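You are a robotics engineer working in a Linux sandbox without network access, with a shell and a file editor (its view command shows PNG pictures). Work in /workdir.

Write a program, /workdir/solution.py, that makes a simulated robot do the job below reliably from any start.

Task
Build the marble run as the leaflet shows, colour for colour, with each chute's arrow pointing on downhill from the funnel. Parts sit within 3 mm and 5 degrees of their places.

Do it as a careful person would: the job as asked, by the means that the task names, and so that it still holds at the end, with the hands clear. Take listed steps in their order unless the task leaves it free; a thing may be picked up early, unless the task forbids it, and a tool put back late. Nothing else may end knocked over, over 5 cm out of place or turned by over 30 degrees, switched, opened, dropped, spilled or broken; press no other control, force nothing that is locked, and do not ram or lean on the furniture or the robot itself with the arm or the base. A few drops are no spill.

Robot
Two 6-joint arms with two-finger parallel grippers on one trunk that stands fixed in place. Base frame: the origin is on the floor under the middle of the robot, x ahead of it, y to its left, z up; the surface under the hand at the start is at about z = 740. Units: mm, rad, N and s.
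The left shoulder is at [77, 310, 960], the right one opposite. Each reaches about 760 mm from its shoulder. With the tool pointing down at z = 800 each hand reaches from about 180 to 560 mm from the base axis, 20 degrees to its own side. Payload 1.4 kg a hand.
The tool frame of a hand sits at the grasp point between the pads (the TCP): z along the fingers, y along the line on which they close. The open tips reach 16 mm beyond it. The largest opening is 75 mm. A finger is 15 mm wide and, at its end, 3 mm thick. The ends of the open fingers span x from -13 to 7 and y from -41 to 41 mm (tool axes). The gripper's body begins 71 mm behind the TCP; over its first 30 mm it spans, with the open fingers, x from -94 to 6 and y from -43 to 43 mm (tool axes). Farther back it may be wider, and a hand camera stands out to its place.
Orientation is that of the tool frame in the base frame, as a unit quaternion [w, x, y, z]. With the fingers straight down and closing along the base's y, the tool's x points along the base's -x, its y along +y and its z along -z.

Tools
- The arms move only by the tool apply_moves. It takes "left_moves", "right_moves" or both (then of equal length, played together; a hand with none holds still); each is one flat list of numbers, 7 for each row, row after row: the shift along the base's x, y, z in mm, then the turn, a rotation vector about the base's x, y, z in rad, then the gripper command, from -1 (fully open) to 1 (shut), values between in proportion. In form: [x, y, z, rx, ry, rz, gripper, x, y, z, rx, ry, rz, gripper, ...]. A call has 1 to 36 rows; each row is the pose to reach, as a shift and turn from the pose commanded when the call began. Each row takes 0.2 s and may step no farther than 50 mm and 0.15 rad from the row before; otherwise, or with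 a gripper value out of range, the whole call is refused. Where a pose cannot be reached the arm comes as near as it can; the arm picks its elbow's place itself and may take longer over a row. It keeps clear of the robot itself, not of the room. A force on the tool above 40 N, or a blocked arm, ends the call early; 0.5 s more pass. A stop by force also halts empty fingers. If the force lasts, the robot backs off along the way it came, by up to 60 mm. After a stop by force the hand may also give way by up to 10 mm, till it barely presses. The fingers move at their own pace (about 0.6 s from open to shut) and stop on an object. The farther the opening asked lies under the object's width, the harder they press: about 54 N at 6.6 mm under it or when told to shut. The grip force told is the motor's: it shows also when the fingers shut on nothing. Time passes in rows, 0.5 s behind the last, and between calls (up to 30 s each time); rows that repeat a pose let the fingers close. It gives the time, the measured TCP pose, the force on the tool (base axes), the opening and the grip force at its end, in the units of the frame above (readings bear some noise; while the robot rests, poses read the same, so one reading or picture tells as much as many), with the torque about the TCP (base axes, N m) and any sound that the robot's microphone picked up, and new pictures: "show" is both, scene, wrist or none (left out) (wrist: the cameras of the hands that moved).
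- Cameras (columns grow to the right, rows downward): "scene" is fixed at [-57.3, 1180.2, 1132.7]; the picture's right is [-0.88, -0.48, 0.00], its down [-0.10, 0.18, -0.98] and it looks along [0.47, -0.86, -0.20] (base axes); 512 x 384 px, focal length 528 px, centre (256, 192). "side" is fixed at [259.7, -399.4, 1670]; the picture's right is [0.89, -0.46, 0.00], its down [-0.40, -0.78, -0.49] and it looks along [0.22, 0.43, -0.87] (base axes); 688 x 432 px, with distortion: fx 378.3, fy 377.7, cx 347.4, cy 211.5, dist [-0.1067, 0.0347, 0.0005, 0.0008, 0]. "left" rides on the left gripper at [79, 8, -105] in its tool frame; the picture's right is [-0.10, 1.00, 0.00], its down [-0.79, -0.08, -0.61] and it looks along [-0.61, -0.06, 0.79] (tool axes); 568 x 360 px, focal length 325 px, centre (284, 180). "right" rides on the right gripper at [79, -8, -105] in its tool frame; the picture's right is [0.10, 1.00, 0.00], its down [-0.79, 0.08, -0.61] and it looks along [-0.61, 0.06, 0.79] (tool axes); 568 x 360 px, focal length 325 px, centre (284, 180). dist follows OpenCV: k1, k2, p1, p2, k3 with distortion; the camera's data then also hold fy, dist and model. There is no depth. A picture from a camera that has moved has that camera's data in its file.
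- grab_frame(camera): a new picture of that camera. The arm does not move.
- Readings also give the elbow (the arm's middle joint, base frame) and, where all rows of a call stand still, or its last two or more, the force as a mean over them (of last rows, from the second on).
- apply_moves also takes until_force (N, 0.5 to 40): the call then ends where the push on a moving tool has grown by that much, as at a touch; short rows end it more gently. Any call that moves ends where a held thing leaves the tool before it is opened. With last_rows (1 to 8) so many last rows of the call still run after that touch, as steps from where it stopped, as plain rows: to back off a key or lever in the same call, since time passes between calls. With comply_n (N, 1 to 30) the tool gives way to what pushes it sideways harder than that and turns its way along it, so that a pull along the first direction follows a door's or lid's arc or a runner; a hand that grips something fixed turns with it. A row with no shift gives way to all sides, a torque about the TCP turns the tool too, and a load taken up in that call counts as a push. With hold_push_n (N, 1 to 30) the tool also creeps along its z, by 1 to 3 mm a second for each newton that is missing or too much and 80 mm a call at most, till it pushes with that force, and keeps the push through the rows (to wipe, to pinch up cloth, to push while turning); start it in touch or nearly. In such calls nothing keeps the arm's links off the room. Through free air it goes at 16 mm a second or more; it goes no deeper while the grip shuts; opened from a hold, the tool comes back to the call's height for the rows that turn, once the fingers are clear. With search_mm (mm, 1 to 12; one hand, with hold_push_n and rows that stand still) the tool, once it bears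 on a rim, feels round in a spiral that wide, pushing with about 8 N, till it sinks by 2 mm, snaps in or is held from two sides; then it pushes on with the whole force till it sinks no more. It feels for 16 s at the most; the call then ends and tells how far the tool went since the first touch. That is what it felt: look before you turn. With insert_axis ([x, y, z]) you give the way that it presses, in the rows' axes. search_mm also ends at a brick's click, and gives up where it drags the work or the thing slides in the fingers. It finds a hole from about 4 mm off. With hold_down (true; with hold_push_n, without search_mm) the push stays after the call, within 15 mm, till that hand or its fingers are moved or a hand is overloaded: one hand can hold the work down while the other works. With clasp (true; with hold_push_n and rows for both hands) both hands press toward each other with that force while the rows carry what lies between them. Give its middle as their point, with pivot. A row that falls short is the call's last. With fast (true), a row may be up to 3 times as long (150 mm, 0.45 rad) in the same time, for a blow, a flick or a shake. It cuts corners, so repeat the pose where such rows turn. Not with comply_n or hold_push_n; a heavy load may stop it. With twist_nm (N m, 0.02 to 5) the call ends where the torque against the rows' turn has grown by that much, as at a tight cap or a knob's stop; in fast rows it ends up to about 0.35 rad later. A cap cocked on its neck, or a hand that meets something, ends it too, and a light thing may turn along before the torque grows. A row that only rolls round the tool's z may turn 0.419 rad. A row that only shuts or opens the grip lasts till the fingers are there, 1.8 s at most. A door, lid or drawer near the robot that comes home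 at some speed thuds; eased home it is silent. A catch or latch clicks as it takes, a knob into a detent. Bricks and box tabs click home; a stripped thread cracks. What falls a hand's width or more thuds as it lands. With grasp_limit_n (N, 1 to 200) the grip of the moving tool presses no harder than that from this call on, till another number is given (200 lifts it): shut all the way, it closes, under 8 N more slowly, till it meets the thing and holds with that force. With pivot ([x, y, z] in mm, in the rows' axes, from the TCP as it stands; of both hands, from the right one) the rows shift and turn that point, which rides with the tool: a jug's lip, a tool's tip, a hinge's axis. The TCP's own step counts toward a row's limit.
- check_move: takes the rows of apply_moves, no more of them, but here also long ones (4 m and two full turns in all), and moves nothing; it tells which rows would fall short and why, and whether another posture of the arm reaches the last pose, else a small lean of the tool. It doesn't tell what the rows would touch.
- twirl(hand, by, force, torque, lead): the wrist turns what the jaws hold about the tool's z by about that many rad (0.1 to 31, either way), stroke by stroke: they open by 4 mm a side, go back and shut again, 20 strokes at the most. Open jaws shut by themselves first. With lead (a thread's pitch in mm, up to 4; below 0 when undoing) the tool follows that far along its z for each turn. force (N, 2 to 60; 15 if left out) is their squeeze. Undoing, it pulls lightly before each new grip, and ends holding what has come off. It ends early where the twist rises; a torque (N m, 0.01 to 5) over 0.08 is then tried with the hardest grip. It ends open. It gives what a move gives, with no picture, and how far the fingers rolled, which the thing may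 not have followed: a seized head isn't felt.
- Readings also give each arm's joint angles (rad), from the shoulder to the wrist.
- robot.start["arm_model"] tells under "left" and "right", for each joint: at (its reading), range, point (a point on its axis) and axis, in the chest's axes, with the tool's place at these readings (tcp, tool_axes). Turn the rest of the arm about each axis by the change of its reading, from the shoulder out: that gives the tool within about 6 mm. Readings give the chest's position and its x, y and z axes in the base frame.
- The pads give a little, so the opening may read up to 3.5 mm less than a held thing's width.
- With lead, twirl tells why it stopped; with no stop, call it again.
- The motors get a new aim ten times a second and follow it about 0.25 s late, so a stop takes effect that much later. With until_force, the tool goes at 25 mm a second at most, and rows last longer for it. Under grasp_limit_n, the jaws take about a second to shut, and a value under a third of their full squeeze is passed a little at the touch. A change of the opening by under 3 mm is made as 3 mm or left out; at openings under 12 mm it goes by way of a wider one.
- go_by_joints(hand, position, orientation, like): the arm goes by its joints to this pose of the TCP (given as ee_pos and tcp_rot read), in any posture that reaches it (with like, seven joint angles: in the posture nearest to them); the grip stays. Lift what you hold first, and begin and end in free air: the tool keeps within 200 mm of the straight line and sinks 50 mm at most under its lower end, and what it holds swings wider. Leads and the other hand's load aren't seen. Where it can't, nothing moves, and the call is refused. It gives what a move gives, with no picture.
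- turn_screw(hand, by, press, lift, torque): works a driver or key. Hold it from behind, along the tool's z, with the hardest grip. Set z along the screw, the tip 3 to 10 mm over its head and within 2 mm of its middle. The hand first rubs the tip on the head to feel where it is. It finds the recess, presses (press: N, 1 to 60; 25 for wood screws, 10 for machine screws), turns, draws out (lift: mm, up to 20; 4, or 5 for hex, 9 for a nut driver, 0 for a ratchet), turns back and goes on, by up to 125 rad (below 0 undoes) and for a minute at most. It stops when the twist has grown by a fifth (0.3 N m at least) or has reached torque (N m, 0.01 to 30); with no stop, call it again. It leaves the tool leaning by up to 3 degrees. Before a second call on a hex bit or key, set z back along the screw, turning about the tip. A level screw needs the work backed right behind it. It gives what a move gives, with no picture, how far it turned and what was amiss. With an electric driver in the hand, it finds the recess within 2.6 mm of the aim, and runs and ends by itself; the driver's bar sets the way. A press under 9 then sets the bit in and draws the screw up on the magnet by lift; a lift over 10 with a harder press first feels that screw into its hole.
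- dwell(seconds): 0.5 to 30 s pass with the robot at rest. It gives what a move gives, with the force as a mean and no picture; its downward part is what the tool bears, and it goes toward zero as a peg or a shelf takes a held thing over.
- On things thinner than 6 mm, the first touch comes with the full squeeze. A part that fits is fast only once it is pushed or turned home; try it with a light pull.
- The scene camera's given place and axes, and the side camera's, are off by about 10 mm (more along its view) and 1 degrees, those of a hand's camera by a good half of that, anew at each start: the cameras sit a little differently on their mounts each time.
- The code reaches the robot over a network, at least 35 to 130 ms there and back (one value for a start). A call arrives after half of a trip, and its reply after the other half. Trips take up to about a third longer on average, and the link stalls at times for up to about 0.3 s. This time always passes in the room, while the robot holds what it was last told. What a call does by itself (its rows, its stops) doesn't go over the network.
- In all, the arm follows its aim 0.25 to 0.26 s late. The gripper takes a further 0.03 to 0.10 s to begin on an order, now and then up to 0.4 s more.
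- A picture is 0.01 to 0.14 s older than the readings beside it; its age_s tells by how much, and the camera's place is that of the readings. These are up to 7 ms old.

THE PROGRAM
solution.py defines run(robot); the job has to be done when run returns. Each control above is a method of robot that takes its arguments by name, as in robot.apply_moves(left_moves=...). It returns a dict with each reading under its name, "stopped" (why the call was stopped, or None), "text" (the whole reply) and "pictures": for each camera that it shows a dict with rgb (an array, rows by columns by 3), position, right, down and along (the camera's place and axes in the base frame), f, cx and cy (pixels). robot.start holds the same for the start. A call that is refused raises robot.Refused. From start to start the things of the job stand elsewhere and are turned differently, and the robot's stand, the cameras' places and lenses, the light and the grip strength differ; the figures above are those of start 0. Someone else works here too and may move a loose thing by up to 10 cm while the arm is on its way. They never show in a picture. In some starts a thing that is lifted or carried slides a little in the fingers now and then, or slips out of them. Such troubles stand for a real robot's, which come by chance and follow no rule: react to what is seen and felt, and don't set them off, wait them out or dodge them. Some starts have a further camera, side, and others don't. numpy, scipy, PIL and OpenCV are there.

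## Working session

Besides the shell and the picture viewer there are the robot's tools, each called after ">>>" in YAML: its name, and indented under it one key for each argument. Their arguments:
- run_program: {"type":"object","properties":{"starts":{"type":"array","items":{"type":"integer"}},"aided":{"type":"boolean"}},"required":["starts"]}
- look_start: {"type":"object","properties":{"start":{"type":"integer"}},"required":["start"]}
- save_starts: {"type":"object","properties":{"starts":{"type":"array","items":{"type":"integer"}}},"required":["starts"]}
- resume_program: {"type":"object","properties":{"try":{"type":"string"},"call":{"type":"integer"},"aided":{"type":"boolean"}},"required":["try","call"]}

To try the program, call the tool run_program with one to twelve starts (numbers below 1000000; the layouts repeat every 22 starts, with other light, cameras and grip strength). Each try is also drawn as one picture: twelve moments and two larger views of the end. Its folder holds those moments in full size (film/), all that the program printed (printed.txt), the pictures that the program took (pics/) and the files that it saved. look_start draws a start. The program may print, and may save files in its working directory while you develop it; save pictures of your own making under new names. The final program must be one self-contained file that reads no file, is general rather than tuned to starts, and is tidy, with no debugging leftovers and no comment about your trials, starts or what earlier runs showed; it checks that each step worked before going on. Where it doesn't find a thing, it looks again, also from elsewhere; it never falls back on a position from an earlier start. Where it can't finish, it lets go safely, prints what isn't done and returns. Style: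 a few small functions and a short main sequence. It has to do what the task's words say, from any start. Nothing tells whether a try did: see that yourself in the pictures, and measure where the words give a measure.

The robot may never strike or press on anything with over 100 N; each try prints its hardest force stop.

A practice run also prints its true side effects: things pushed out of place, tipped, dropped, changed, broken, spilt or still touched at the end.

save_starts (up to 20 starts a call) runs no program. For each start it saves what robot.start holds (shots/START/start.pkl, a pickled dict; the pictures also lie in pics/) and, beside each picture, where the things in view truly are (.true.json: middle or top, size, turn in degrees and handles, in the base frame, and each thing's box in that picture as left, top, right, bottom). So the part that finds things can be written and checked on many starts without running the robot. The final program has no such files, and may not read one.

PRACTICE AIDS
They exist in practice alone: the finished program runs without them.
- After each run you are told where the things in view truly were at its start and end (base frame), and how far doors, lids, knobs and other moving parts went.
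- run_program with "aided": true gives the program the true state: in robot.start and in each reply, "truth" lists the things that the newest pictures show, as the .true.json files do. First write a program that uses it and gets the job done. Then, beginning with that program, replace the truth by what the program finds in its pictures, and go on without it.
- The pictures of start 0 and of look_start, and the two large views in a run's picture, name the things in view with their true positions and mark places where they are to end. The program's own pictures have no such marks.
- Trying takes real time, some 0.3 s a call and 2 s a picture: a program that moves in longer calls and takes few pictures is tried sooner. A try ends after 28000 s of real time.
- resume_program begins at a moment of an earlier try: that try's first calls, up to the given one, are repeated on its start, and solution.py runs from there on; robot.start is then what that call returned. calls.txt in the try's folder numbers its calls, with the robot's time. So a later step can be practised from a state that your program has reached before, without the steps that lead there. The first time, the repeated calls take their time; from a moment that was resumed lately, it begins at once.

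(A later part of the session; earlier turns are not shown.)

```bash
cd /workdir && ls -la . src dev runs tmp && wc -l src/*.py && cat src/a_geometry.py
```

```text
.:
total 88
drwxr-xr-x  9 agent agent  4096 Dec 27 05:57 .
drwxr-xr-x 22 root  root   4096 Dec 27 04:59 ..
drwxr-xr-x  2 agent agent  4096 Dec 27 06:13 dev
drwxr-xr-x  2 agent agent  4096 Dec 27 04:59 pics
drwxr-xr-x 23 agent agent  4096 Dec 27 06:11 runs
drwxr-xr-x 42 agent agent  4096 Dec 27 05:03 shots
-rw-r--r--  1 agent agent 49554 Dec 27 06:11 solution.py
drwxr-xr-x  2 agent agent  4096 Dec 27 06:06 src
drwxr-xr-x  3 agent agent  4096 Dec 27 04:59 start0
drwxr-xr-x  2 agent agent  4096 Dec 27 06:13 tmp

dev:
total 172
drwxr-xr-x 2 agent agent  4096 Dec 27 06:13 .
drwxr-xr-x 9 agent agent  4096 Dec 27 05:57 ..
-rw-r--r-- 1 agent agent   450 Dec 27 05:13 an3.py
-rw-r--r-- 1 agent agent  1890 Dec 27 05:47 c1.py
-rw-r--r-- 1 agent agent  1970 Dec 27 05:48 c2.py
-rw-r--r-- 1 agent agent  1769 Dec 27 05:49 c3.py
-rw-r--r-- 1 agent agent  1024 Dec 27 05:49 c4.py
-rw-r--r-- 1 agent agent  1298 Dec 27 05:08 e1.py
-rw-r--r-- 1 agent agent  1454 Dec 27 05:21 e2.py
-rw-r--r-- 1 agent agent   680 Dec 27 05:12 e3.py
-rw-r--r-- 1 agent agent  1560 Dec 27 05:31 e4.py
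-rw-r--r-- 1 agent agent  1128 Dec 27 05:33 e5.py
-rw-r--r-- 1 agent agent  1001 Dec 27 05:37 e6.py
-rw-r--r-- 1 agent agent  2219 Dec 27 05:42 e7.py
-rw-r--r-- 1 agent agent  1298 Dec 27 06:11 e8.py
-rw-r--r-- 1 agent agent  2763 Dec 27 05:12 explib.py
-rw-r--r-- 1 agent agent   502 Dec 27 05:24 f1.py
-rw-r--r-- 1 agent agent   718 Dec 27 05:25 f2.py
-rw-r--r-- 1 agent agent  1483 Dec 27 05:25 f3.py
-rw-r--r-- 1 agent agent  4545 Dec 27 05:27 f4.py
-rw-r--r-- 1 agent agent  1080 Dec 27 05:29 k1.py
-rw-r--r-- 1 agent agent  1527 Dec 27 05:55 k2.py
-rw-r--r-- 1 agent agent  2134 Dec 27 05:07 kin.py
-rw-r--r-- 1 agent agent  1208 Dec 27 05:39 lay.py
-rw-r--r-- 1 agent agent 10080 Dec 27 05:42 lib1.py
-rwxr-xr-x 1 agent agent   135 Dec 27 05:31 mk.sh
-rw-r--r-- 1 agent agent   750 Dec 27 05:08 mont.py
-rw-r--r-- 1 agent agent   477 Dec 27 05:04 ov.py
-rw-r--r-- 1 agent agent  2088 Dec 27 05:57 p1.py
-rw-r--r-- 1 agent agent   622 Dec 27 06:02 p2.py
-rw-r--r-- 1 agent agent  1392 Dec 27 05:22 t1.py
-rw-r--r-- 1 agent agent  4773 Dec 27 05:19 t2.py
-rw-r--r-- 1 agent agent  1647 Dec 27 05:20 t3.py
-rw-r--r-- 1 agent agent  1362 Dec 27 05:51 top.py
-rw-r--r-- 1 agent agent  2868 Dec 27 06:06 v1.py
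-rw-r--r-- 1 agent agent  1607 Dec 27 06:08 v2.py
-rw-r--r-- 1 agent agent  1555 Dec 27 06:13 v3.py
-rw-r--r-- 1 agent agent  7063 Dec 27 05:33 vis0.py

runs:
total 92
drwxr-xr-x 23 agent agent 4096 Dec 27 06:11 .
drwxr-xr-x  9 agent agent 4096 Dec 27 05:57 ..
drwxr-xr-x  4 agent agent 4096 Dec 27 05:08 003_start0
drwxr-xr-x  4 agent agent 4096 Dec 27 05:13 004_start0
drwxr-xr-x  4 agent agent 4096 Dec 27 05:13 004_start1
drwxr-xr-x  4 agent agent 4096 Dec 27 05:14 005_start0
drwxr-xr-x  4 agent agent 4096 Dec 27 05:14 005_start1
drwxr-xr-x  4 agent agent 4096 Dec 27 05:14 005_start14
drwxr-xr-x  4 agent agent 4096 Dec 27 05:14 005_start17
drwxr-xr-x  4 agent agent 4096 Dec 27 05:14 005_start26
drwxr-xr-x  4 agent agent 4096 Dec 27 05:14 005_start3
drwxr-xr-x  4 agent agent 4096 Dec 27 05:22 006_start1
drwxr-xr-x  4 agent agent 4096 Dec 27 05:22 006_start12
drwxr-xr-x  4 agent agent 4096 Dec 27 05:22 006_start20
drwxr-xr-x  4 agent agent 4096 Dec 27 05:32 007_start0
drwxr-xr-x  4 agent agent 4096 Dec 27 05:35 008_start0
drwxr-xr-x  4 agent agent 4096 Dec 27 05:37 009_start0
drwxr-xr-x  4 agent agent 4096 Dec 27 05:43 010_start0
drwxr-xr-x  4 agent agent 4096 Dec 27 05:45 011_start0
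drwxr-xr-x  4 agent agent 4096 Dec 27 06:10 012_start1
drwxr-xr-x  4 agent agent 4096 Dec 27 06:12 013_start1
drwxr-xr-x  4 agent agent 4096 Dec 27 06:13 013_start12
drwxr-xr-x  4 agent agent 4096 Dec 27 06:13 013_start3

src:
total 60
drwxr-xr-x 2 agent agent  4096 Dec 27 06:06 .
drwxr-xr-x 9 agent agent  4096 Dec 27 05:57 ..
-rw-r--r-- 1 agent agent 10867 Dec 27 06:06 a_geometry.py
-rw-r--r-- 1 agent agent 27325 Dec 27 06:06 b_vision.py
-rw-r--r-- 1 agent agent  7846 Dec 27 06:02 c_planning.py
-rw-r--r-- 1 agent agent  2218 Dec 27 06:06 d_arm.py

tmp:
total 553488
drwxr-xr-x 2 agent agent      4096 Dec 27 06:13 .
drwxr-xr-x 9 agent agent      4096 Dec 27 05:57 ..
-rw-r--r-- 1 agent agent       448 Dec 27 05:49 W_f1.npy
-rw-r--r-- 1 agent agent       688 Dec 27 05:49 W_f2.npy
-rw-r--r-- 1 agent agent       688 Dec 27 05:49 W_f3.npy
-rw-r--r-- 1 agent agent       688 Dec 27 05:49 W_f4.npy
-rw-r--r-- 1 agent agent       688 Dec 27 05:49 W_f5.npy
-rw-r--r-- 1 agent agent   1830782 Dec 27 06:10 a.png
-rw-r--r-- 1 agent agent   2054419 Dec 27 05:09 b.png
-rw-r--r-- 1 agent agent 104607613 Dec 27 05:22 data.pkl
-rw-r--r-- 1 agent agent 104625413 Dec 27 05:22 data2.pkl
-rw-r--r-- 1 agent agent    119901 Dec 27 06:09 err.pkl
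-rw-r--r-- 1 agent agent     60304 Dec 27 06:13 err2.pkl
-rw-r--r-- 1 agent agent     14791 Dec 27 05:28 finger.pkl
-rw-r--r-- 1 agent agent   7788471 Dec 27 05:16 fit_0.png
-rw-r--r-- 1 agent agent  11958764 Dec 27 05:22 fit_1.png
-rw-r--r-- 1 agent agent  12702131 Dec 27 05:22 fit_12.png
-rw-r--r-- 1 agent agent   7769967 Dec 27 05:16 fit_14.png
-rw-r--r-- 1 agent agent   8050217 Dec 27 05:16 fit_17.png
-rw-r--r-- 1 agent agent  11032078 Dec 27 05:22 fit_20.png
-rw-r--r-- 1 agent agent   8031069 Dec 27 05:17 fit_26.png
-rw-r--r-- 1 agent agent   6956715 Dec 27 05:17 fit_3.png
-rw-r--r-- 1 agent agent  17791274 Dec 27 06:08 ims.pkl
-rw-r--r-- 1 agent agent 204363261 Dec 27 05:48 labelled.pkl
-rw-r--r-- 1 agent agent   3440340 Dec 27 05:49 m.png
-rw-r--r-- 1 agent agent     13413 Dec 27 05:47 mount.pkl
-rw-r--r-- 1 agent agent      2808 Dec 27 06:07 o1
-rw-r--r-- 1 agent agent     13862 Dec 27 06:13 o2
-rw-r--r-- 1 agent agent  42449744 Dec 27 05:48 px.npy
-rw-r--r-- 1 agent agent   5402391 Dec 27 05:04 side0.png
-rw-r--r-- 1 agent agent   5604944 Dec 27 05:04 side1.png
-rw-r--r-- 1 agent agent     10701 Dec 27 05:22 t1.txt
  279 src/a_geometry.py
  532 src/b_vision.py
  167 src/c_planning.py
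   54 src/d_arm.py
 1032 total
"""Builds the marble run of the leaflet with two arms and their hand cameras.

Units are mm and rad. A pose is a 4 x 4 matrix; most geometry also takes stacks of poses.
"""
from collections import Counter, namedtuple
from functools import lru_cache

import cv2
import numpy as np
from scipy.linalg import block_diag
from scipy.optimize import least_squares
from scipy.spatial.transform import Rotation

TABLE = 740.0
SOCKETS = {"red": (-55, 55), "blue": (55, 55), "yellow": (55, -55), "green": (-55, -55)}
FIRST_FOOT, STOREY, SPIGOT = 20.0, 48.0, 10.0

# A place of the leaflet: the part, the towers it stands in (a chute's arrow points from the
# first to the second) and its storey.
Place = namedtuple("Place", "colour kind towers storey")
LEAFLET = [
    [Place(colour, "column", (colour,), 0) for colour in ("red", "blue", "yellow", "green")],
    [Place("blue", "column", ("blue",), 1), Place("red", "column", ("red",), 1)],
    [Place("teal", "chute", ("yellow", "green"), 1)],
    [Place("red", "column", ("red",), 2)],
    [Place("purple", "chute", ("blue", "yellow"), 2)],
    [Place("orange", "chute", ("red", "blue"), 3)],
    [Place("pink", "turret", ("blue",), 4), Place("pink", "turret", ("green",), 2),
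     Place("pink", "turret", ("yellow",), 3), Place("yellow", "funnel", ("red",), 4)],
]


# ---------------------------------------------------------------- poses

X, Y, Z = 0, 1, 2


def shift(offset):
    offset = np.asarray(offset, float)
    pose = np.tile(np.eye(4), offset.shape[:-1] + (1, 1))
    pose[..., :3, 3] = offset
    return pose


def turn(axis, angle):
    pose = np.tile(np.eye(4), np.shape(angle) + (1, 1))
    i, j = (axis + 1) % 3, (axis + 2) % 3
    pose[..., i, i] = pose[..., j, j] = np.cos(angle)
    pose[..., j, i], pose[..., i, j] = np.sin(angle), -np.sin(angle)
    return pose


def twist(motion):
    """The pose for a shift and a rotation vector."""
    pose = shift(motion[:3])
    pose[:3, :3] = Rotation.from_rotvec(motion[3:6]).as_matrix()
    return pose


def difference(goal, pose):
    """The shift and the rotation vector from pose to goal, in the outer frame's axes."""
    turned = Rotation.from_matrix(goal[:3, :3] @ pose[:3, :3].T)
    return np.r_[goal[:3, 3] - pose[:3, 3], turned.as_rotvec()]


def moved(pose, points):
    return np.asarray(points) @ np.swapaxes(pose[..., :3, :3], -1, -2) + pose[..., None, :3, 3]


def raised(pose, height):
    return shift((0, 0, height)) @ pose


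def aim(heading, pitch):
    """The tool pointing down, then leaning forward by pitch, its jaws closing level."""
    return turn(Z, heading) @ turn(Y, np.pi - pitch)


inverse, norm = np.linalg.inv, np.linalg.norm


# ---------------------------------------------------------------- the arm

SIDES = {"left": 1, "right": -1}
LINKS = [((0, 0, 0), Z), ((20, 0, 0), Y), ((0, 0, 264), Y), ((245, 0, 60), Y),
         ((0, 0, -74.3), X), ((0, 0, 0), Z)]
FLANGE = turn(Y, np.pi) @ shift((44, 0, 166))
UPPER_ARM, FOREARM, ELBOW_BEND = 264.0, np.hypot(245, 60), np.arctan2(245, 60)
LIMITS = np.array([[-2.4, -1.5, 0.12 - ELBOW_BEND, -3.08, -1.5, -2.03],
                   [2.4, 2.0, 1.45, -0.05, 1.5, 2.03]])


def shoulder(side):
    return np.array([60.0, 300.0 * SIDES[side], 960.0])


def joint_frames(side, q):
    """The poses of the six joints and of the tool."""
    frames = [shift(shoulder(side))]
    for i, (offset, axis) in enumerate(LINKS):
        frames.append(frames[-1] @ shift(offset) @ turn(axis, q[..., i]))
    return frames[1:] + [frames[-1] @ FLANGE]


def tool_pose(side, q):
    return joint_frames(side, q)[-1]


def jacobian(side, q, point):
    """How a point riding with the tool shifts and turns with each joint."""
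    frames = joint_frames(side, q)
    axes = np.array([frame[:3, axis] for frame, (_, axis) in zip(frames, LINKS)])
    levers = point - np.array([frame[:3, 3] for frame in frames[:6]])
    return np.vstack([np.cross(axes, levers).T, axes.T])


def solve_joints(side, pose):
    """The joint angles for a pose, with the elbow straight where it is out of reach."""
    wrist = pose @ inverse(FLANGE)
    x, y, z = np.moveaxis(wrist[..., :3, 3] - shoulder(side), -1, 0)
    heading = np.arctan2(y, x)
    m = turn(Z, -heading) @ wrist
    lean = np.arctan2(m[..., 0, 2], m[..., 2, 2])
    out, up = np.hypot(x, y) - 20 + 74.3 * np.sin(lean), z + 74.3 * np.cos(lean)
    cosine = (out ** 2 + up ** 2 - UPPER_ARM ** 2 - FOREARM ** 2) / (2 * UPPER_ARM * FOREARM)
    bend = np.maximum(np.arccos(np.clip(cosine, -1, 1)), LIMITS[0, 2] + ELBOW_BEND)
    lift = np.arctan2(out, up) - np.arctan2(FOREARM * np.sin(bend),
                                            UPPER_ARM + FOREARM * np.cos(bend))
    elbow = bend - ELBOW_BEND
    return np.stack([heading, lift, elbow, lean - lift - elbow,
                     -np.arcsin(np.clip(m[..., 1, 2], -1, 1)),
                     np.arctan2(m[..., 1, 0], m[..., 1, 1])], -1)


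def leeway(q):
    """How far the joints are from the nearest of their limits."""
    return np.minimum(q - LIMITS[0], LIMITS[1] - q).min(-1)


# The outline of a finger in the tool frame, with y counted from its pad.
FINGER = np.array([[-48.3, 1.8, -33.6], [-6.4, -0.3, 13.7], [4.7, 0.2, 15.4], [5.5, 2.4, 15.2],
                   [5.7, 7.3, -12.3], [5.8, 23.7, -51.8]])


def nominal_mount(side):
    """The hand camera in the tool frame: x right, y down, z along its view."""
    s = SIDES[side]
    axes = [[-0.1 * s, 0.995, 0], [-0.787, -0.08 * s, -0.611], [-0.608, -0.0615 * s, 0.791]]
    pose = shift((79, 7.8 * s, -104.7))
    pose[:3, :3] = Rotation.from_matrix(np.transpose(axes)).as_matrix()
    return pose


def both_fingers(points, gap):
    points = points + (0, gap / 2, 0)
    return np.vstack([points, points * (1, -1, 1)])


def along(corners, counts):
    """Points spread over the sides of a chain of corners."""
    corners = np.asarray(corners, float)
    return np.vstack([a + (np.arange(n)[:, None] + 0.5) / max(n, 1) * (b - a)
                      for a, b, n in zip(corners, corners[1:], counts)])


def grid(*ranges):
    return np.stack(np.meshgrid(*ranges, indexing="ij"), -1).reshape(-1, len(ranges)).astype(float)


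def hand_points(mount, gap):
    """Points on the outside of the fingers, gripper, camera and wrist, in the tool frame."""
    finger = np.vstack([FINGER[1:], along(FINGER, (5, 0, 0, 2, 3)),
                        [(-6, 2.5, 13), (-18, 5, -3), (-30, 9, -18), (-48, 12, -34),
                         (-66, 14, -56), (-28, 20, -52)]])
    body = grid((-94, -69, -44, -19, 6), (-43, -22, 0, 22, 43), (-66,))
    sides = grid((-94, -44, 6), (-45, 0, 45), (-101, -140))
    wrist = grid((-125, -85, -5), (-38, 0, 38), (-150, -200))
    camera = moved(mount, grid((-13, 0, 13), (-13, 13), (-27, -14, -1)))
    stalk = along([(6, 0, -116), camera.mean(0)], (4,)) + (0, 0, 4)
    return np.vstack([both_fingers(finger, gap), body, sides, wrist, camera, stalk])


# ---------------------------------------------------------------- the parts

RING = np.linspace(0, 2 * np.pi, 48, endpoint=False)
TUBE, PLUG = 17.6, 14.3


def lathe(profile, x=0, y=0):
    return np.vstack([np.c_[x + r * np.cos(RING), y + r * np.sin(RING), np.full(len(RING), z)]
                      for r, z in profile])


def stem(top, x=0):
    return [lathe([(PLUG, 0), (PLUG, SPIGOT)], x), lathe([(TUBE, SPIGOT), (TUBE, top)], x)]


def trough(start, end):
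    return np.array([(x, y, z - 0.131 * x) for x in (start, end) for y in (-12.5, 12.5)
                     for z in (19.2, 32.8)])


# The convex pieces of each kind of part; z runs up from its foot, a chute's arrow along x.
SHAPES = {
    "column": stem(58),
    "turret": stem(22) + [lathe([(21.9, 22), (21.9, 30.3), (2.1, 55.8)])],
    "funnel": stem(34) + [lathe([(TUBE, 34), (39.5, 50), (39.5, 57.6)])],
    "chute": stem(58, -55) + stem(58, 55) + [trough(-42, 0), trough(0, 42)],
}
PLATE = moved(turn(Z, np.arange(4) * np.pi / 2), np.vstack(
    [lathe([(18, 0), (18, 14.5)], 76.3, 76.3)[np.tile(RING < 1.6, 2)],
     grid((94.3,), np.linspace(-70, 70, 15), (0, 14.5))])).reshape(-1, 3)
FEET = {kind: np.array([(-55.0, 0, 0), (55.0, 0, 0)] if kind == "chute" else [(0.0, 0, 0)])
        for kind in SHAPES}

# Each kind as short upright drums (x, y, z, radius, half height), for keeping clear of it.
DRUMS = {
    "column": [(0, 0, z, TUBE, 7) for z in (7, 22, 37, 51)],
    "turret": [(0, 0, 9, TUBE, 9), (0, 0, 26, 22, 5), (0, 0, 36, 17, 5), (0, 0, 48, 9, 8)],
    "funnel": [(0, 0, 9, TUBE, 9), (0, 0, 27, TUBE, 9), (0, 0, 41, 30, 5), (0, 0, 52, 39.5, 6)],
    "chute": [(x, 0, z, TUBE, 7) for x in (-55, 55) for z in (7, 22, 37, 51)]
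             + [(x, 0, 26 - 0.131 * x, 13.5, 7) for x in range(-33, 34, 11)],
    "base": [(x, y, 7, 26, 7.5) for x, y in grid(*[np.linspace(-72, 72, 6)] * 2)]
            + [(x, y, 15, TUBE, 15) for x, y in SOCKETS.values()],
}


def seat(place):
    """The pose of a place in the frame of the base."""
    first, last = np.array(SOCKETS[place.towers[0]]), np.array(SOCKETS[place.towers[-1]])
    x, y = last - first
    return shift((*(first + last) / 2, FIRST_FOOT + STOREY * place.storey)) @ turn(Z, np.arctan2(y, x))


def coloured_pieces(colour, kind):
    if kind != "base":
        return [(colour, piece) for piece in SHAPES[kind]]
    sockets = [(name, lathe(profile, *at)) for name, at in SOCKETS.items()
               for profile in ([(22.3, 3.4), (TUBE, 7.5)], [(TUBE, 7.5), (TUBE, 29.8)])]
    return [("pale", PLATE)] + sockets


def on_table(kind, pose):
    """The pose shifted up or down till the part touches the table."""
    points = PLATE if kind == "base" else np.vstack(SHAPES[kind])
    return raised(pose, TABLE - moved(pose, points)[:, Z].min())


class Thing:
    """A part or the base. Its pose is kept in the frame of what carries it: the table (None),
    the base or an arm."""

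    def __init__(self, colour, kind, pose):
        self.colour, self.kind, self.local = colour, kind, pose
        self.pieces = coloured_pieces(colour, kind)
        self.carrier = self.place = None
        self.plugged = False
        self.change, self.seen, self.arrow = np.zeros(6), 0, 0.0

    @property
    def pose(self):
        return self.local if self.carrier is None else self.carrier.pose @ self.local

    def visible_pieces(self):
        hidden = self.plugged or self.place is not None
        return [(colour, piece) for colour, piece in self.pieces if not hidden or piece[:, Z].min() > 0]

    def motion(self):
        """The twist about the origin that each element of a correction gives the thing."""
        axes, position = self.pose[:3, :3], self.pose[:3, 3]
        return np.block([[axes, np.cross(position, axes.T).T], [np.zeros((3, 3)), axes]])

    def correct(self, change):
        self.local = self.local @ twist(change)

    def __str__(self):
        return f"{self.colour} {self.kind}"
```

```bash
cd /workdir && cat src/b_vision.py
```

```text
# ---------------------------------------------------------------- pictures

# A linear classifier of pixels on log(rgb + 0.05), rgb and 1.
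COLOURS = {
    "red": (25.08, -37.76, 9.26, 31.54, -21.32, 10.75, -28.89),
    "orange": (18.53, -20.36, -9.03, 29.67, 15.77, -6.29, -47.75),
    "yellow": (-5.33, 16.04, -20.27, -13.4, 45.5, -4.41, -30.97),
    "green": (-37.37, 49.3, -7.36, -28.84, -13.06, 32.6, 13.93),
    "teal": (-53.06, 31.06, 23.53, -28.59, -0.77, 16.67, 12.82),
    "blue": (-37.23, -15.06, 56.85, -32.28, -21.16, 32.22, 20.39),
    "purple": (-10.61, -40.22, 50.52, -13.49, -33.71, 43.94, 6.36),
    "pink": (25.06, -37.48, 17.72, -2.23, -54.37, 62.19, -1.43),
    "pale": (-17.86, 15.1, 4.07, -24.92, -23.38, 44.12, 13.75),
    "table": (0, 0, 0, 0, 0, 0, 0),
}
SHADE = {name: i for i, name in enumerate(COLOURS)}
FOCAL, CENTRE, SIZE = 324.8, np.array([283.5, 179.5]), np.array([568, 360])

# A piece of a thing as drawn, points on its visible outline, and how well it shows in a picture.
Patch = namedtuple("Patch", "distance thing shade pixels points")
Outline = namedtuple("Outline", "points pixels normals shades")
Match = namedtuple("Match", "area fill bare edges support")


def to_pixels(points):
    return CENTRE + FOCAL * points[..., :2] / np.maximum(points[..., 2:], 1)


def sample(image, pixels, outside=None):
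    border = cv2.BORDER_REPLICATE if outside is None else cv2.BORDER_CONSTANT
    return cv2.remap(image, pixels.astype(np.float32), None, cv2.INTER_LINEAR,
                     borderMode=border, borderValue=outside or 0)


def across(image, pixels, normals, steps):
    return sample(image, pixels[:, None] + steps[:, None] * normals[:, None])


def classify(rgb):
    """For each colour, a map of how likely the pixels are to have it."""
    soft = cv2.GaussianBlur(rgb, (0, 0), 0.7).reshape(-1, 3).T
    scores = np.float32(list(COLOURS.values())) @ np.vstack([np.log(soft + 0.05), soft, soft[:1] * 0 + 1])
    odds = np.exp(scores - scores.max(0))
    return (odds / odds.sum(0)).reshape(-1, *rgb.shape[:2])


def finger_edges(mount, gap):
    """Points on the fingers' outlines, and their normals in the picture."""
    counts = (24, 3, 2, 10, 18) if gap > 20 else (0, 0, 2, 10, 18)
    points = along(FINGER, counts)
    ahead = points + 0.01 * np.repeat(np.diff(FINGER, axis=0), counts, 0)
    points, ahead = both_fingers(points, gap), both_fingers(ahead, gap)
    tangents = to_pixels(moved(inverse(mount), ahead)) - to_pixels(moved(inverse(mount), points))
    return points, tangents[:, ::-1] * (1, -1) / norm(tangents, axis=1)[:, None]


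def contrast(slopes, pixels, normals):
    return norm(sum(sample(slopes[i], pixels) * normals[..., i, None] for i in (X, Y)), axis=-1)


def find_mount(side, shots):
    """Where the hand camera really sits, from the fingers in pictures at several openings."""
    nominal, slopes = nominal_mount(side), []
    for gap, rgb in shots:
        soft = cv2.GaussianBlur(np.sqrt(rgb.astype(np.float32) / 255), (0, 0), 1.0)
        slopes.append((gap, (cv2.Sobel(soft, -1, 1, 0) / 8, cv2.Sobel(soft, -1, 0, 1) / 8)))

    def best_shift(depth):
        shifts, score = grid(np.arange(-14, 14.1, 0.7), np.arange(-14, 14.1, 0.7), (depth,)), 0
        for gap, slope in slopes:
            points, normals = finger_edges(nominal, gap)
            edge = contrast(slope, to_pixels(moved(inverse(nominal), points) - shifts[:, None]), normals)
            score = score + (edge / (edge + 0.02)).mean(1)
        return score.max(), tuple(shifts[score.argmax()])

    def misfit(change):
        errors = [((to_pixels(moved(inverse(nominal @ twist(change)), points)) - pixels) * normals).sum(1)
                  * weights for points, pixels, normals, weights in found]
        errors = 2 * np.concatenate(errors)
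        return np.r_[np.sign(errors) * np.sqrt(np.log1p(errors ** 2)) / 2, change / np.repeat((6, 0.01), 3)]

    change = np.r_[max(best_shift(depth) for depth in range(-20, 21, 2))[1], 0, 0, 0]
    for reach in (4, 2.5, 2.5):
        mount, steps, found = nominal @ twist(change), np.arange(-reach, reach + 0.1, 0.25), []
        for gap, slope in slopes:
            points, normals = finger_edges(mount, gap)
            pixels = to_pixels(moved(inverse(mount), points))
            edge = contrast(slope, pixels[:, None] + steps[:, None] * normals[:, None], normals[:, None])
            peak = edge.max(1)
            ridge = np.maximum(edge - 0.7 * peak[:, None], 1e-9)
            offsets = ridge @ steps / ridge.sum(1)
            found.append((points, pixels + offsets[:, None] * normals, normals, peak / (peak + 0.02)))
        change = least_squares(misfit, change, x_scale=np.repeat((1, 0.005), 3), max_nfev=15).x
    return nominal @ twist(change)


def finger_mask(mount, gap):
    mask = np.zeros(SIZE[::-1], np.uint8)
    fingers = both_fingers(np.vstack([FINGER, [(5.8, 23.7, -64), (-70, 2, -64)]]), gap)
    rail = np.array([(9, -70, -62), (9, 70, -62), (-60, 70, -66), (-60, -70, -66.0)])
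    for corners in np.split(fingers, 2) + [rail]:
        cv2.fillPoly(mask, [np.rint(to_pixels(moved(inverse(mount), corners))).astype(np.int32)], 1)
    return cv2.dilate(mask, np.ones((7, 7), np.uint8)) > 0


class View:
    """A picture of a hand camera, and the comparison of things with it."""

    def __init__(self, arm, rgb):
        self.arm, rgb = arm, rgb.astype(np.float32) / 255
        self.light, self.shades = rgb ** 2.2, classify(rgb)
        self.hidden = finger_mask(arm.mount, arm.gap)
        self.patches = self.labels = None

    @property
    def camera(self):
        return self.arm.pose @ self.arm.mount

    def draw(self, things):
        """Paints the things' pieces from back to front; labels tells the piece at each pixel."""
        to_camera, self.patches = inverse(self.camera), []
        for thing in things:
            pose = thing.pose
            for colour, piece in thing.visible_pieces():
                points = moved(pose, piece)
                seen = moved(to_camera, points)
                pixels, points = to_pixels(seen)[seen[:, Z] > 12], points[seen[:, Z] > 12]
                if len(pixels) > 4 and (pixels.max(0) > 0).all() and (pixels.min(0) < SIZE).all():
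                    hull = cv2.convexHull(pixels.astype(np.float32), returnPoints=False)[:, 0]
                    distance = np.inf if colour == "pale" else norm(seen.mean(0))
                    self.patches.append(Patch(distance, thing, SHADE[colour], pixels[hull], points[hull]))
        self.patches.sort(key=lambda patch: -patch.distance)
        self.labels = np.full(SIZE[::-1], -1, np.int16)
        for label, patch in enumerate(self.patches):
            cv2.fillConvexPoly(self.labels, np.rint(patch.pixels * 16).astype(np.int32), label, shift=4)
        self.painted = np.array([patch.shade for patch in self.patches] + [-1])

    def owned(self, things):
        return np.array([patch.thing in things for patch in self.patches] + [False])

    def outline(self, thing):
        """Where the drawn thing borders on something farther back of another colour."""
        rows = [np.zeros((0, 6))]
        for label in np.flatnonzero(self.owned([thing])):
            patch = self.patches[label]
            sides = np.roll(patch.pixels, -1, 0) - patch.pixels
            lengths = np.maximum(norm(sides, axis=1), 1e-6)
            ends = np.cumsum(lengths)
            steps = np.arange(0, ends[-1] - 1e-3, max(8 if patch.shade == SHADE["pale"] else 3, ends[-1] / 500))
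            i = np.searchsorted(ends, steps, "right")
            back = ((ends[i] - steps) / lengths[i])[:, None]
            points = patch.points[i] * back + np.roll(patch.points, -1, 0)[i] * (1 - back)
            rows.append(np.c_[points, sides[i, ::-1] * (1, -1) / lengths[i, None], np.full(len(i), label)])
        rows = np.vstack(rows)
        pixels = to_pixels(moved(inverse(self.camera), rows[:, :3]))
        inside = ((pixels > 5) & (pixels < SIZE - 6)).all(1)
        pixels, normals, label = pixels[inside], rows[inside, 3:5], rows[inside, 5].astype(int)
        inner, edge, outer = (tuple(np.rint(pixels + step * normals).astype(int).T[::-1]) for step in (-1.5, 0, 2.5))
        inner, outer, shades = self.labels[inner], self.labels[outer], self.painted[label]
        keep = (self.owned([thing])[inner] & (self.painted[inner] == shades) & (outer < label)
                & (self.painted[outer] != shades) & ~self.hidden[edge])
        return Outline(rows[inside, :3][keep], pixels[keep], normals[keep], shades[keep])

    def edges(self, outline, reach):
        """How far outside each outline point its colour really ends, and whether it does."""
        if not len(outline.pixels):
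            return np.zeros(0), np.zeros(0, bool)
        steps, width = np.arange(-reach - 3, reach + 3.1, 0.5), 6
        shade = np.zeros((len(outline.pixels), len(steps) + 1), np.float32)
        for index in np.unique(outline.shades):
            own = outline.shades == index
            shade[own, 1:] = across(self.shades[index], outline.pixels[own], outline.normals[own], steps)
        sums, i = np.cumsum(shade, 1), np.arange(width, len(steps) - width)
        drops = (sums[:, i] - sums[:, i - width] - sums[:, i + width + 1] + sums[:, i + 1]) / width
        best = np.argmax(drops * (1 - 0.3 * (steps[i] / reach) ** 2), 1)
        rough, fine = steps[i][best], np.arange(-2.5, 2.6, 0.25)
        light = across(self.light, outline.pixels + rough[:, None] * outline.normals, outline.normals, fine)
        light = light - light[:, -2:].mean(1, keepdims=True)
        step = light[:, :2].mean(1, keepdims=True)
        share = np.clip((light * step).sum(2) / ((step * step).sum(2) + 1e-8), 0, 1)
        offsets = rough - 2.5 + 0.25 * (share.sum(1) - share[:, [0, -1]].mean(1))
        return offsets, drops[np.arange(len(best)), best] > 0.4

    def sensitivity(self, outline):
        """How far each outline point moves outward in the picture with a twist of its thing."""
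        camera = self.camera
        seen = moved(inverse(camera), outline.points)
        slope = np.c_[outline.normals, -(outline.normals * seen[:, :2]).sum(1) / seen[:, Z]]
        slope = (slope * FOCAL / seen[:, 2:]) @ camera[:3, :3].T
        return np.c_[slope, np.cross(outline.points, slope)]

    def best_shift(self, things, radius):
        """The shift in pixels that brings the drawn things best onto their colours."""
        coloured = self.owned(things) & (self.painted != SHADE["pale"])
        pixels = np.argwhere(coloured[self.labels] & ~self.hidden)
        pixels = pixels[::len(pixels) // 500 + 1]
        shades = self.painted[self.labels[tuple(pixels.T)]]
        shifts = grid(*[np.arange(-radius, radius + 1, 3)] * 2)
        scores = -0.1 * (len(pixels) + 1) * (norm(shifts, axis=1) / radius) ** 2
        for index in np.unique(shades):
            image = np.where(self.hidden, np.float32(0.5), self.shades[index])
            scores += sample(image, pixels[shades == index, ::-1] + shifts[:, None], 0.5).sum(1)
        return shifts[scores.argmax()]

    def match(self, thing):
        """How much of the drawn thing is visible, has its colour, is bare and has its edges."""
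        rows, columns = np.nonzero(self.owned([thing])[self.labels] & ~self.hidden)
        own = self.shades[self.painted[self.labels[rows, columns]], rows, columns]
        bare = self.shades[SHADE["table"], rows, columns]
        if thing.kind != "base":
            bare = bare + self.shades[SHADE["pale"], rows, columns]
        offsets, found = self.edges(self.outline(thing), 3)
        area, edges = len(rows), len(found)
        return Match(area, own.sum() / max(area, 1), bare.sum() / max(area, 1), edges,
                     (found & (abs(offsets) < 1.6)).sum() / max(edges, 1))

    def unexplained(self, colour):
        """A map with 1 where the colour shows but isn't drawn, 0 where it may be covered, else -1."""
        painted = self.painted[self.labels]
        drawn = cv2.dilate(np.uint8(painted == SHADE[colour]), np.ones((7, 7), np.uint8)) > 0
        free = np.uint8((self.shades[SHADE[colour]] > 0.5) & ~drawn & ~self.hidden)
        free = cv2.morphologyEx(free, cv2.MORPH_OPEN, np.ones((3, 3), np.uint8)) > 0
        covered = self.hidden | drawn | ((painted >= 0) & (painted != SHADE["pale"]))
        return np.select([free, covered], [1, 0], -1).astype(np.float32)

    def votes(self, image, poses, points):
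        """The mean of a map over the points, for each pose."""
        seen = moved((inverse(self.camera) @ poses).astype(np.float32), np.float32(points))
        return np.concatenate([sample(image, to_pixels(some), 0.0).mean(1)
                               for some in np.array_split(seen, len(seen) // 30000 + 1)])

    def on_level(self, pixel, height):
        """Where the line of sight through a pixel meets a level plane, if it does."""
        camera = self.camera
        ray = camera[:3, :3] @ np.r_[(pixel - CENTRE) / FOCAL, 1]
        return camera[:3, 3] + ray * (height - camera[Z, 3]) / ray[Z] if ray[Z] < -0.08 else None


# ---------------------------------------------------------------- the world

STOCK = Counter(place[:2] for step in LEAFLET for place in step)
ROUGH_TO_FINE = (14, 9, 5, 3, 2)

# The attitudes in which each kind can lie on the table when it isn't upright.
FALLEN = {
    "column": [turn(Y, np.pi / 2), turn(Y, np.pi)],
    "turret": [turn(Y, 1.24), turn(Y, np.pi / 2), turn(Y, 2.23)],
    "funnel": [turn(Y, 1.1), turn(Y, np.pi)],
    "chute": [turn(X, np.pi / 2), turn(X, -np.pi / 2), turn(X, np.pi)],
}


def spread(level, height, tilt, yaw):
    """The covariance of a thing's pose, in its own axes."""
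    return np.diag(np.square([level, level, height, tilt, tilt, yaw]))


RESTING, SEATED = spread(20, 0.4, 0.004, 0.3), spread(0.6, 0.3, 0.004, 0.005)
GRIPPED, ANYHOW = spread(2.5, 2, 0.035, 0.035), spread(15, 15, 0.3, 0.3)


def carriers(member):
    return [] if member is None else [member] + carriers(member.carrier)


def fit(view, scene, subjects, members, prior, reaches, shifts=None):
    """Moves the members (arms and things) so that the subjects' outlines meet their edges in the
    picture: an iterated Kalman update. Returns the members' new covariance."""
    for reach in reaches:
        view.draw(scene)
        motions, terms = [member.motion() for member in members], []
        for thing in subjects:
            outline, chain = view.outline(thing), carriers(thing)
            if shifts:
                offsets = outline.normals @ shifts[thing]
                found = np.ones(len(offsets), bool)
            else:
                offsets, found = view.edges(outline, reach)
            if found.sum() > 4:
                link = np.hstack([motion * ((member in chain) - (member is view.arm))
                                  for member, motion in zip(members, motions)])
                terms.append((link, view.sensitivity(outline)[found], offsets[found]))
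        change = np.concatenate([member.change for member in members])
        step, noise = 0 * change, reach / 4
        for _ in range(3):
            information, pull = 0 * prior, 0 * change
            for link, rows, offsets in terms:
                weights = 1 / (3 * (noise ** 2 + (offsets - rows @ (link @ step)) ** 2))
                weighted = weights[:, None] * rows
                swelling = np.outer(weights, weighted.sum(0)) / (weights.sum() + 1 / 0.35 ** 2)
                information += link.T @ ((weighted - swelling).T @ rows) @ link
                pull += link.T @ ((weighted - swelling).T @ offsets)
            posterior = np.linalg.solve(np.eye(len(step)) + prior @ information, prior)
            step = posterior @ (pull + information @ change) - change
        for member, share in zip(members, np.split(step, np.cumsum([len(m.change) for m in members]))):
            member.correct(share)
            member.change = member.change + share
    return (posterior + posterior.T) / 2


def judged(match):
    return match.area > 150 and match.edges > 12


def shows(match, support=0.5):
    return judged(match) and match.fill > 0.6 and match.support > support


class World:
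    """All that is known: the arms' errors and the things' poses, with their joint covariance."""

    def __init__(self, arms):
        self.arms, self.things, self.base, self.pictures = arms, [], None, 0
        self.covariance = block_diag(*[np.diag(np.square(ARM_ERROR)) for _ in arms])

    def span(self, member):
        members = self.arms + self.things
        start = sum(len(other.change) for other in members[:members.index(member)])
        return slice(start, start + len(member.change))

    def loosen(self, member, covariance):
        self.covariance[self.span(member), self.span(member)] += covariance

    def put(self, thing, pose, covariance, carrier=None):
        """Starts the estimate of a thing afresh."""
        if thing not in self.things:
            self.things.append(thing)
            self.covariance = np.pad(self.covariance, (0, 6))
        thing.carrier, thing.change = carrier, np.zeros(6)
        thing.local = pose if carrier is None else inverse(carrier.pose) @ pose
        self.covariance[self.span(thing)] = self.covariance[:, self.span(thing)] = 0
        self.loosen(thing, covariance)

    def forget(self, thing):
        for axis in (0, 1):
            self.covariance = np.delete(self.covariance, self.span(thing), axis)
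        self.things.remove(thing)

    def parts(self, colour, kind):
        return [thing for thing in self.things if (thing.colour, thing.kind) == (colour, kind)]

    def loose(self):
        return [thing for thing in self.things if thing.carrier is None and thing is not self.base]

    def seated(self, place):
        return next((thing for thing in self.things if thing.place == place), None)

    def update(self, view):
        """Brings all estimates in line with a new picture."""
        self.pictures += 1
        self.age(view.arm)
        posterior = self.track(view, 24 if view.arm.located else 72)
        if self.find_base(view):
            posterior = self.track(view, 12)
        if self.base is not None and view.arm.located and self.recheck(view) | self.discover(view):
            posterior = self.fit_all(view, ROUGH_TO_FINE[2:])
        self.covariance = posterior
        self.check_arrows(view)

    def age(self, arm):
        """Allows for what may have changed since the last picture."""
        self.loosen(arm, arm.drift())
        for member in self.arms + self.things:
            member.change = 0 * member.change
        for thing in self.things:
            if thing.place is not None:
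                self.put(thing, self.base.pose @ seat(thing.place), SEATED, self.base)
            elif thing.carrier is None:
                self.loosen(thing, spread(0.4, 0, 0, 0.004))
            else:
                self.loosen(thing, spread(0.3, 0.3, 0.004, 0.004))

    def fit_all(self, view, reaches, shifts=None):
        return fit(view, self.things, self.things, self.arms + self.things, self.covariance, reaches, shifts)

    def track(self, view, radius):
        view.draw(self.things)
        standing = [thing for thing in self.things if thing.carrier is not view.arm]
        offset = view.best_shift(standing, radius)
        self.fit_all(view, (8,), {thing: offset * (thing in standing) for thing in self.things})
        return self.fit_all(view, ((20,) if radius > 30 else ()) + ROUGH_TO_FINE)

    def refit(self, view, thing, pose, covariance):
        """Fits one thing alone, from a guess. Returns its pose and match, and leaves it as it was."""
        before = thing.local, thing.change
        thing.local = pose if thing.carrier is None else inverse(thing.carrier.pose) @ pose
        thing.change = np.zeros(6)
        scene = self.things + [thing] * (thing not in self.things)
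        fit(view, scene, [thing], [thing], covariance, ROUGH_TO_FINE)
        view.draw(scene)
        result = thing.pose, view.match(thing)
        thing.local, thing.change = before
        return result

    def find_base(self, view):
        """Searches the whole table for the base, unless it is where it was thought to be."""
        if self.base is not None:
            view.draw(self.things)
            match = view.match(self.base)
            view.arm.located |= shows(match)
            if shows(match, 0.35) or (view.arm.located and (match.area < 4000 or match.edges < 40)):
                return False
        base, arm = self.base or Thing("white", "base", np.eye(4)), view.arm
        poses = (shift(grid(np.arange(400, 800, 12), np.arange(-300, 300, 12), (TABLE,)))[:, None]
                 @ turn(Z, np.radians(np.arange(0, 360, 10)))).reshape(-1, 4, 4)
        maps = np.where(view.hidden, 0, 2 * view.shades - 1).astype(np.float32)
        marks = [(SHADE[name], lathe([(11, 20)], *at)[::12]) for name, at in SOCKETS.items()]
        marks.append((SHADE["pale"], grid((-80, 0, 80), (-80, 0, 80), (6,))))
        options, wrist = [], np.eye(9)[3]
        for lean in (0,) if arm.located else (-0.1, -0.05, 0, 0.05, 0.1):
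            arm.correct(lean * wrist)
            votes = sum(view.votes(maps[shade], poses, points) for shade, points in marks)
            arm.correct(-lean * wrist)
            options.append((votes.max(), lean, votes.argmax()))
        votes, lean, best = max(options)
        if votes < 2:
            return False
        arm.correct(lean * wrist)
        arm.change = arm.change + lean * wrist
        self.base, arm.located = base, True
        self.put(base, poses[best], RESTING)
        return True

    def recheck(self, view):
        """Follows the parts that aren't where they were thought to be, or gives them up."""
        view.draw(self.things)
        changed = False
        for thing, match in [(thing, view.match(thing)) for thing in self.things]:
            if shows(match):
                thing.seen = self.pictures
            elif judged(match) and thing is not self.base:
                changed |= self.follow(view, thing, match)
        return changed

    def follow(self, view, thing, match):
        upright = thing.carrier is None and thing.pose[Z, Z] > 0.99
        for covariance in [RESTING] * int(upright) + [ANYHOW]:
            pose, better = self.refit(view, thing, thing.pose, covariance)
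            if shows(better, max(0.6, match.support + 0.2)) and better.edges > 0.6 * match.edges:
                if thing.place is not None and not in_place(inverse(self.base.pose) @ pose, thing):
                    thing.place = thing.carrier = None
                self.put(thing, pose, covariance, thing.carrier)
                thing.seen = self.pictures
                return True
        if match.bare > 0.45 and match.fill < 0.4 and thing.carrier not in self.arms:
            self.forget(thing)
            return True
        return False

    def discover(self, view):
        """Looks for parts in the patches of colour that no known thing accounts for."""
        changed = False
        view.draw(self.things)
        for colour in sorted({colour for colour, _ in STOCK}):
            image = view.unexplained(colour)
            _, blobs, stats, middles = cv2.connectedComponentsWithStats(np.uint8(image > 0))
            for blob in 1 + np.argsort(-stats[1:, cv2.CC_STAT_AREA])[:5]:
                spot, area = view.on_level(middles[blob], TABLE + 28), (image[blobs == blob] > 0).sum()
                if spot is None or norm(spot[:2]) > 900:
                    continue
                if area * (norm(spot - view.camera[:3, 3]) / FOCAL) ** 2 > 600 and area > 120:
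                    changed |= self.identify(view, colour, image, spot)
                    view.draw(self.things)
                    image = view.unexplained(colour)
        return changed

    def identify(self, view, colour, image, spot):
        kinds = [kind for shade, kind in STOCK if shade == colour]
        missing = [kind for kind in kinds if len(self.parts(colour, kind)) < STOCK[colour, kind]]
        for choices, covariance in (([(kind, np.eye(4)) for kind in kinds], RESTING),
                                    ([(kind, pose) for kind in missing for pose in FALLEN[kind]], ANYHOW / 9)):
            found = []
            for kind, attitude in choices:
                thing = Thing(colour, kind, np.eye(4))
                for guess in guesses(view, kind, attitude, image, spot):
                    pose, match = self.refit(view, thing, guess, covariance)
                    if shows(match, 0.6 if kind in missing else 0.75) and match.edges > 20:
                        found.append((match.support ** 2 * match.fill * match.edges ** 0.5, thing, pose))
            if found:
                _, thing, pose = max(found, key=lambda entry: entry[0])
                return self.admit(thing, pose, covariance, thing.kind in missing)
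        return False

    def admit(self, thing, pose, covariance, missing):
        """Takes in a new part, in place of the one longest unseen if its stock is complete."""
        if not missing:
            stale = [other for other in self.parts(thing.colour, thing.kind)
                     if other in self.loose() and other.seen < self.pictures]
            if not stale:
                return False
            self.forget(min(stale, key=lambda other: other.seen))
        self.put(thing, pose, covariance)
        thing.seen = self.pictures
        return True

    def check_arrows(self, view):
        """Gathers evidence on which way the troughs of the loose chutes slope."""
        chutes = [thing for thing in self.loose() if thing.kind == "chute" and thing.pose[Z, Z] > 0.9]
        for sign in (1, -1):
            view.draw(self.things)
            for chute in chutes:
                match = view.match(chute)
                chute.arrow += sign * match.support * match.edges
            for chute in chutes:
                chute.local = chute.local @ turn(Z, np.pi)
        for chute in chutes:
            if chute.arrow < 0:
                chute.arrow = -chute.arrow
                self.put(chute, chute.pose @ turn(Z, np.pi), RESTING)


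def guesses(view, kind, attitude, image, spot):
    """The likeliest poses near a spot for a part in this attitude, either way round."""
    symmetric = kind != "chute" and abs(attitude[Z, Z]) > 0.99
    yaws = np.radians(np.arange(0, 1 if symmetric else 360, 10))
    centred = on_table(kind, attitude @ shift((0, 0, -29)))
    offsets = np.arange(-60, 61, 4 if symmetric else 6)
    poses = shift(grid(offsets + spot[X], offsets + spot[Y], (0,)))[:, None] @ turn(Z, yaws) @ centred
    inner = np.vstack([lathe([(0.8 * r, z)], x, y)[::8] for x, y, z, r, _ in DRUMS[kind]])
    votes = view.votes(image, poses.reshape(-1, 4, 4), inner).reshape(poses.shape[:2])
    best, yaw = np.unravel_index(votes.argmax(), votes.shape)
    if votes.max() < 0.45:
        return []
    return [poses[best, yaw]] + ([] if symmetric else [poses[best, (yaw + 18) % 36]])


def in_place(pose, part, place=None, slack=2.5):
    """Whether a part at this pose in the frame of the base sits in its place."""
    goal, feet = seat(place or part.place), FEET[part.kind]
    return norm(moved(pose, feet) - moved(goal, feet), axis=1).max() < slack and pose[Z, Z] > np.cos(0.07)
```

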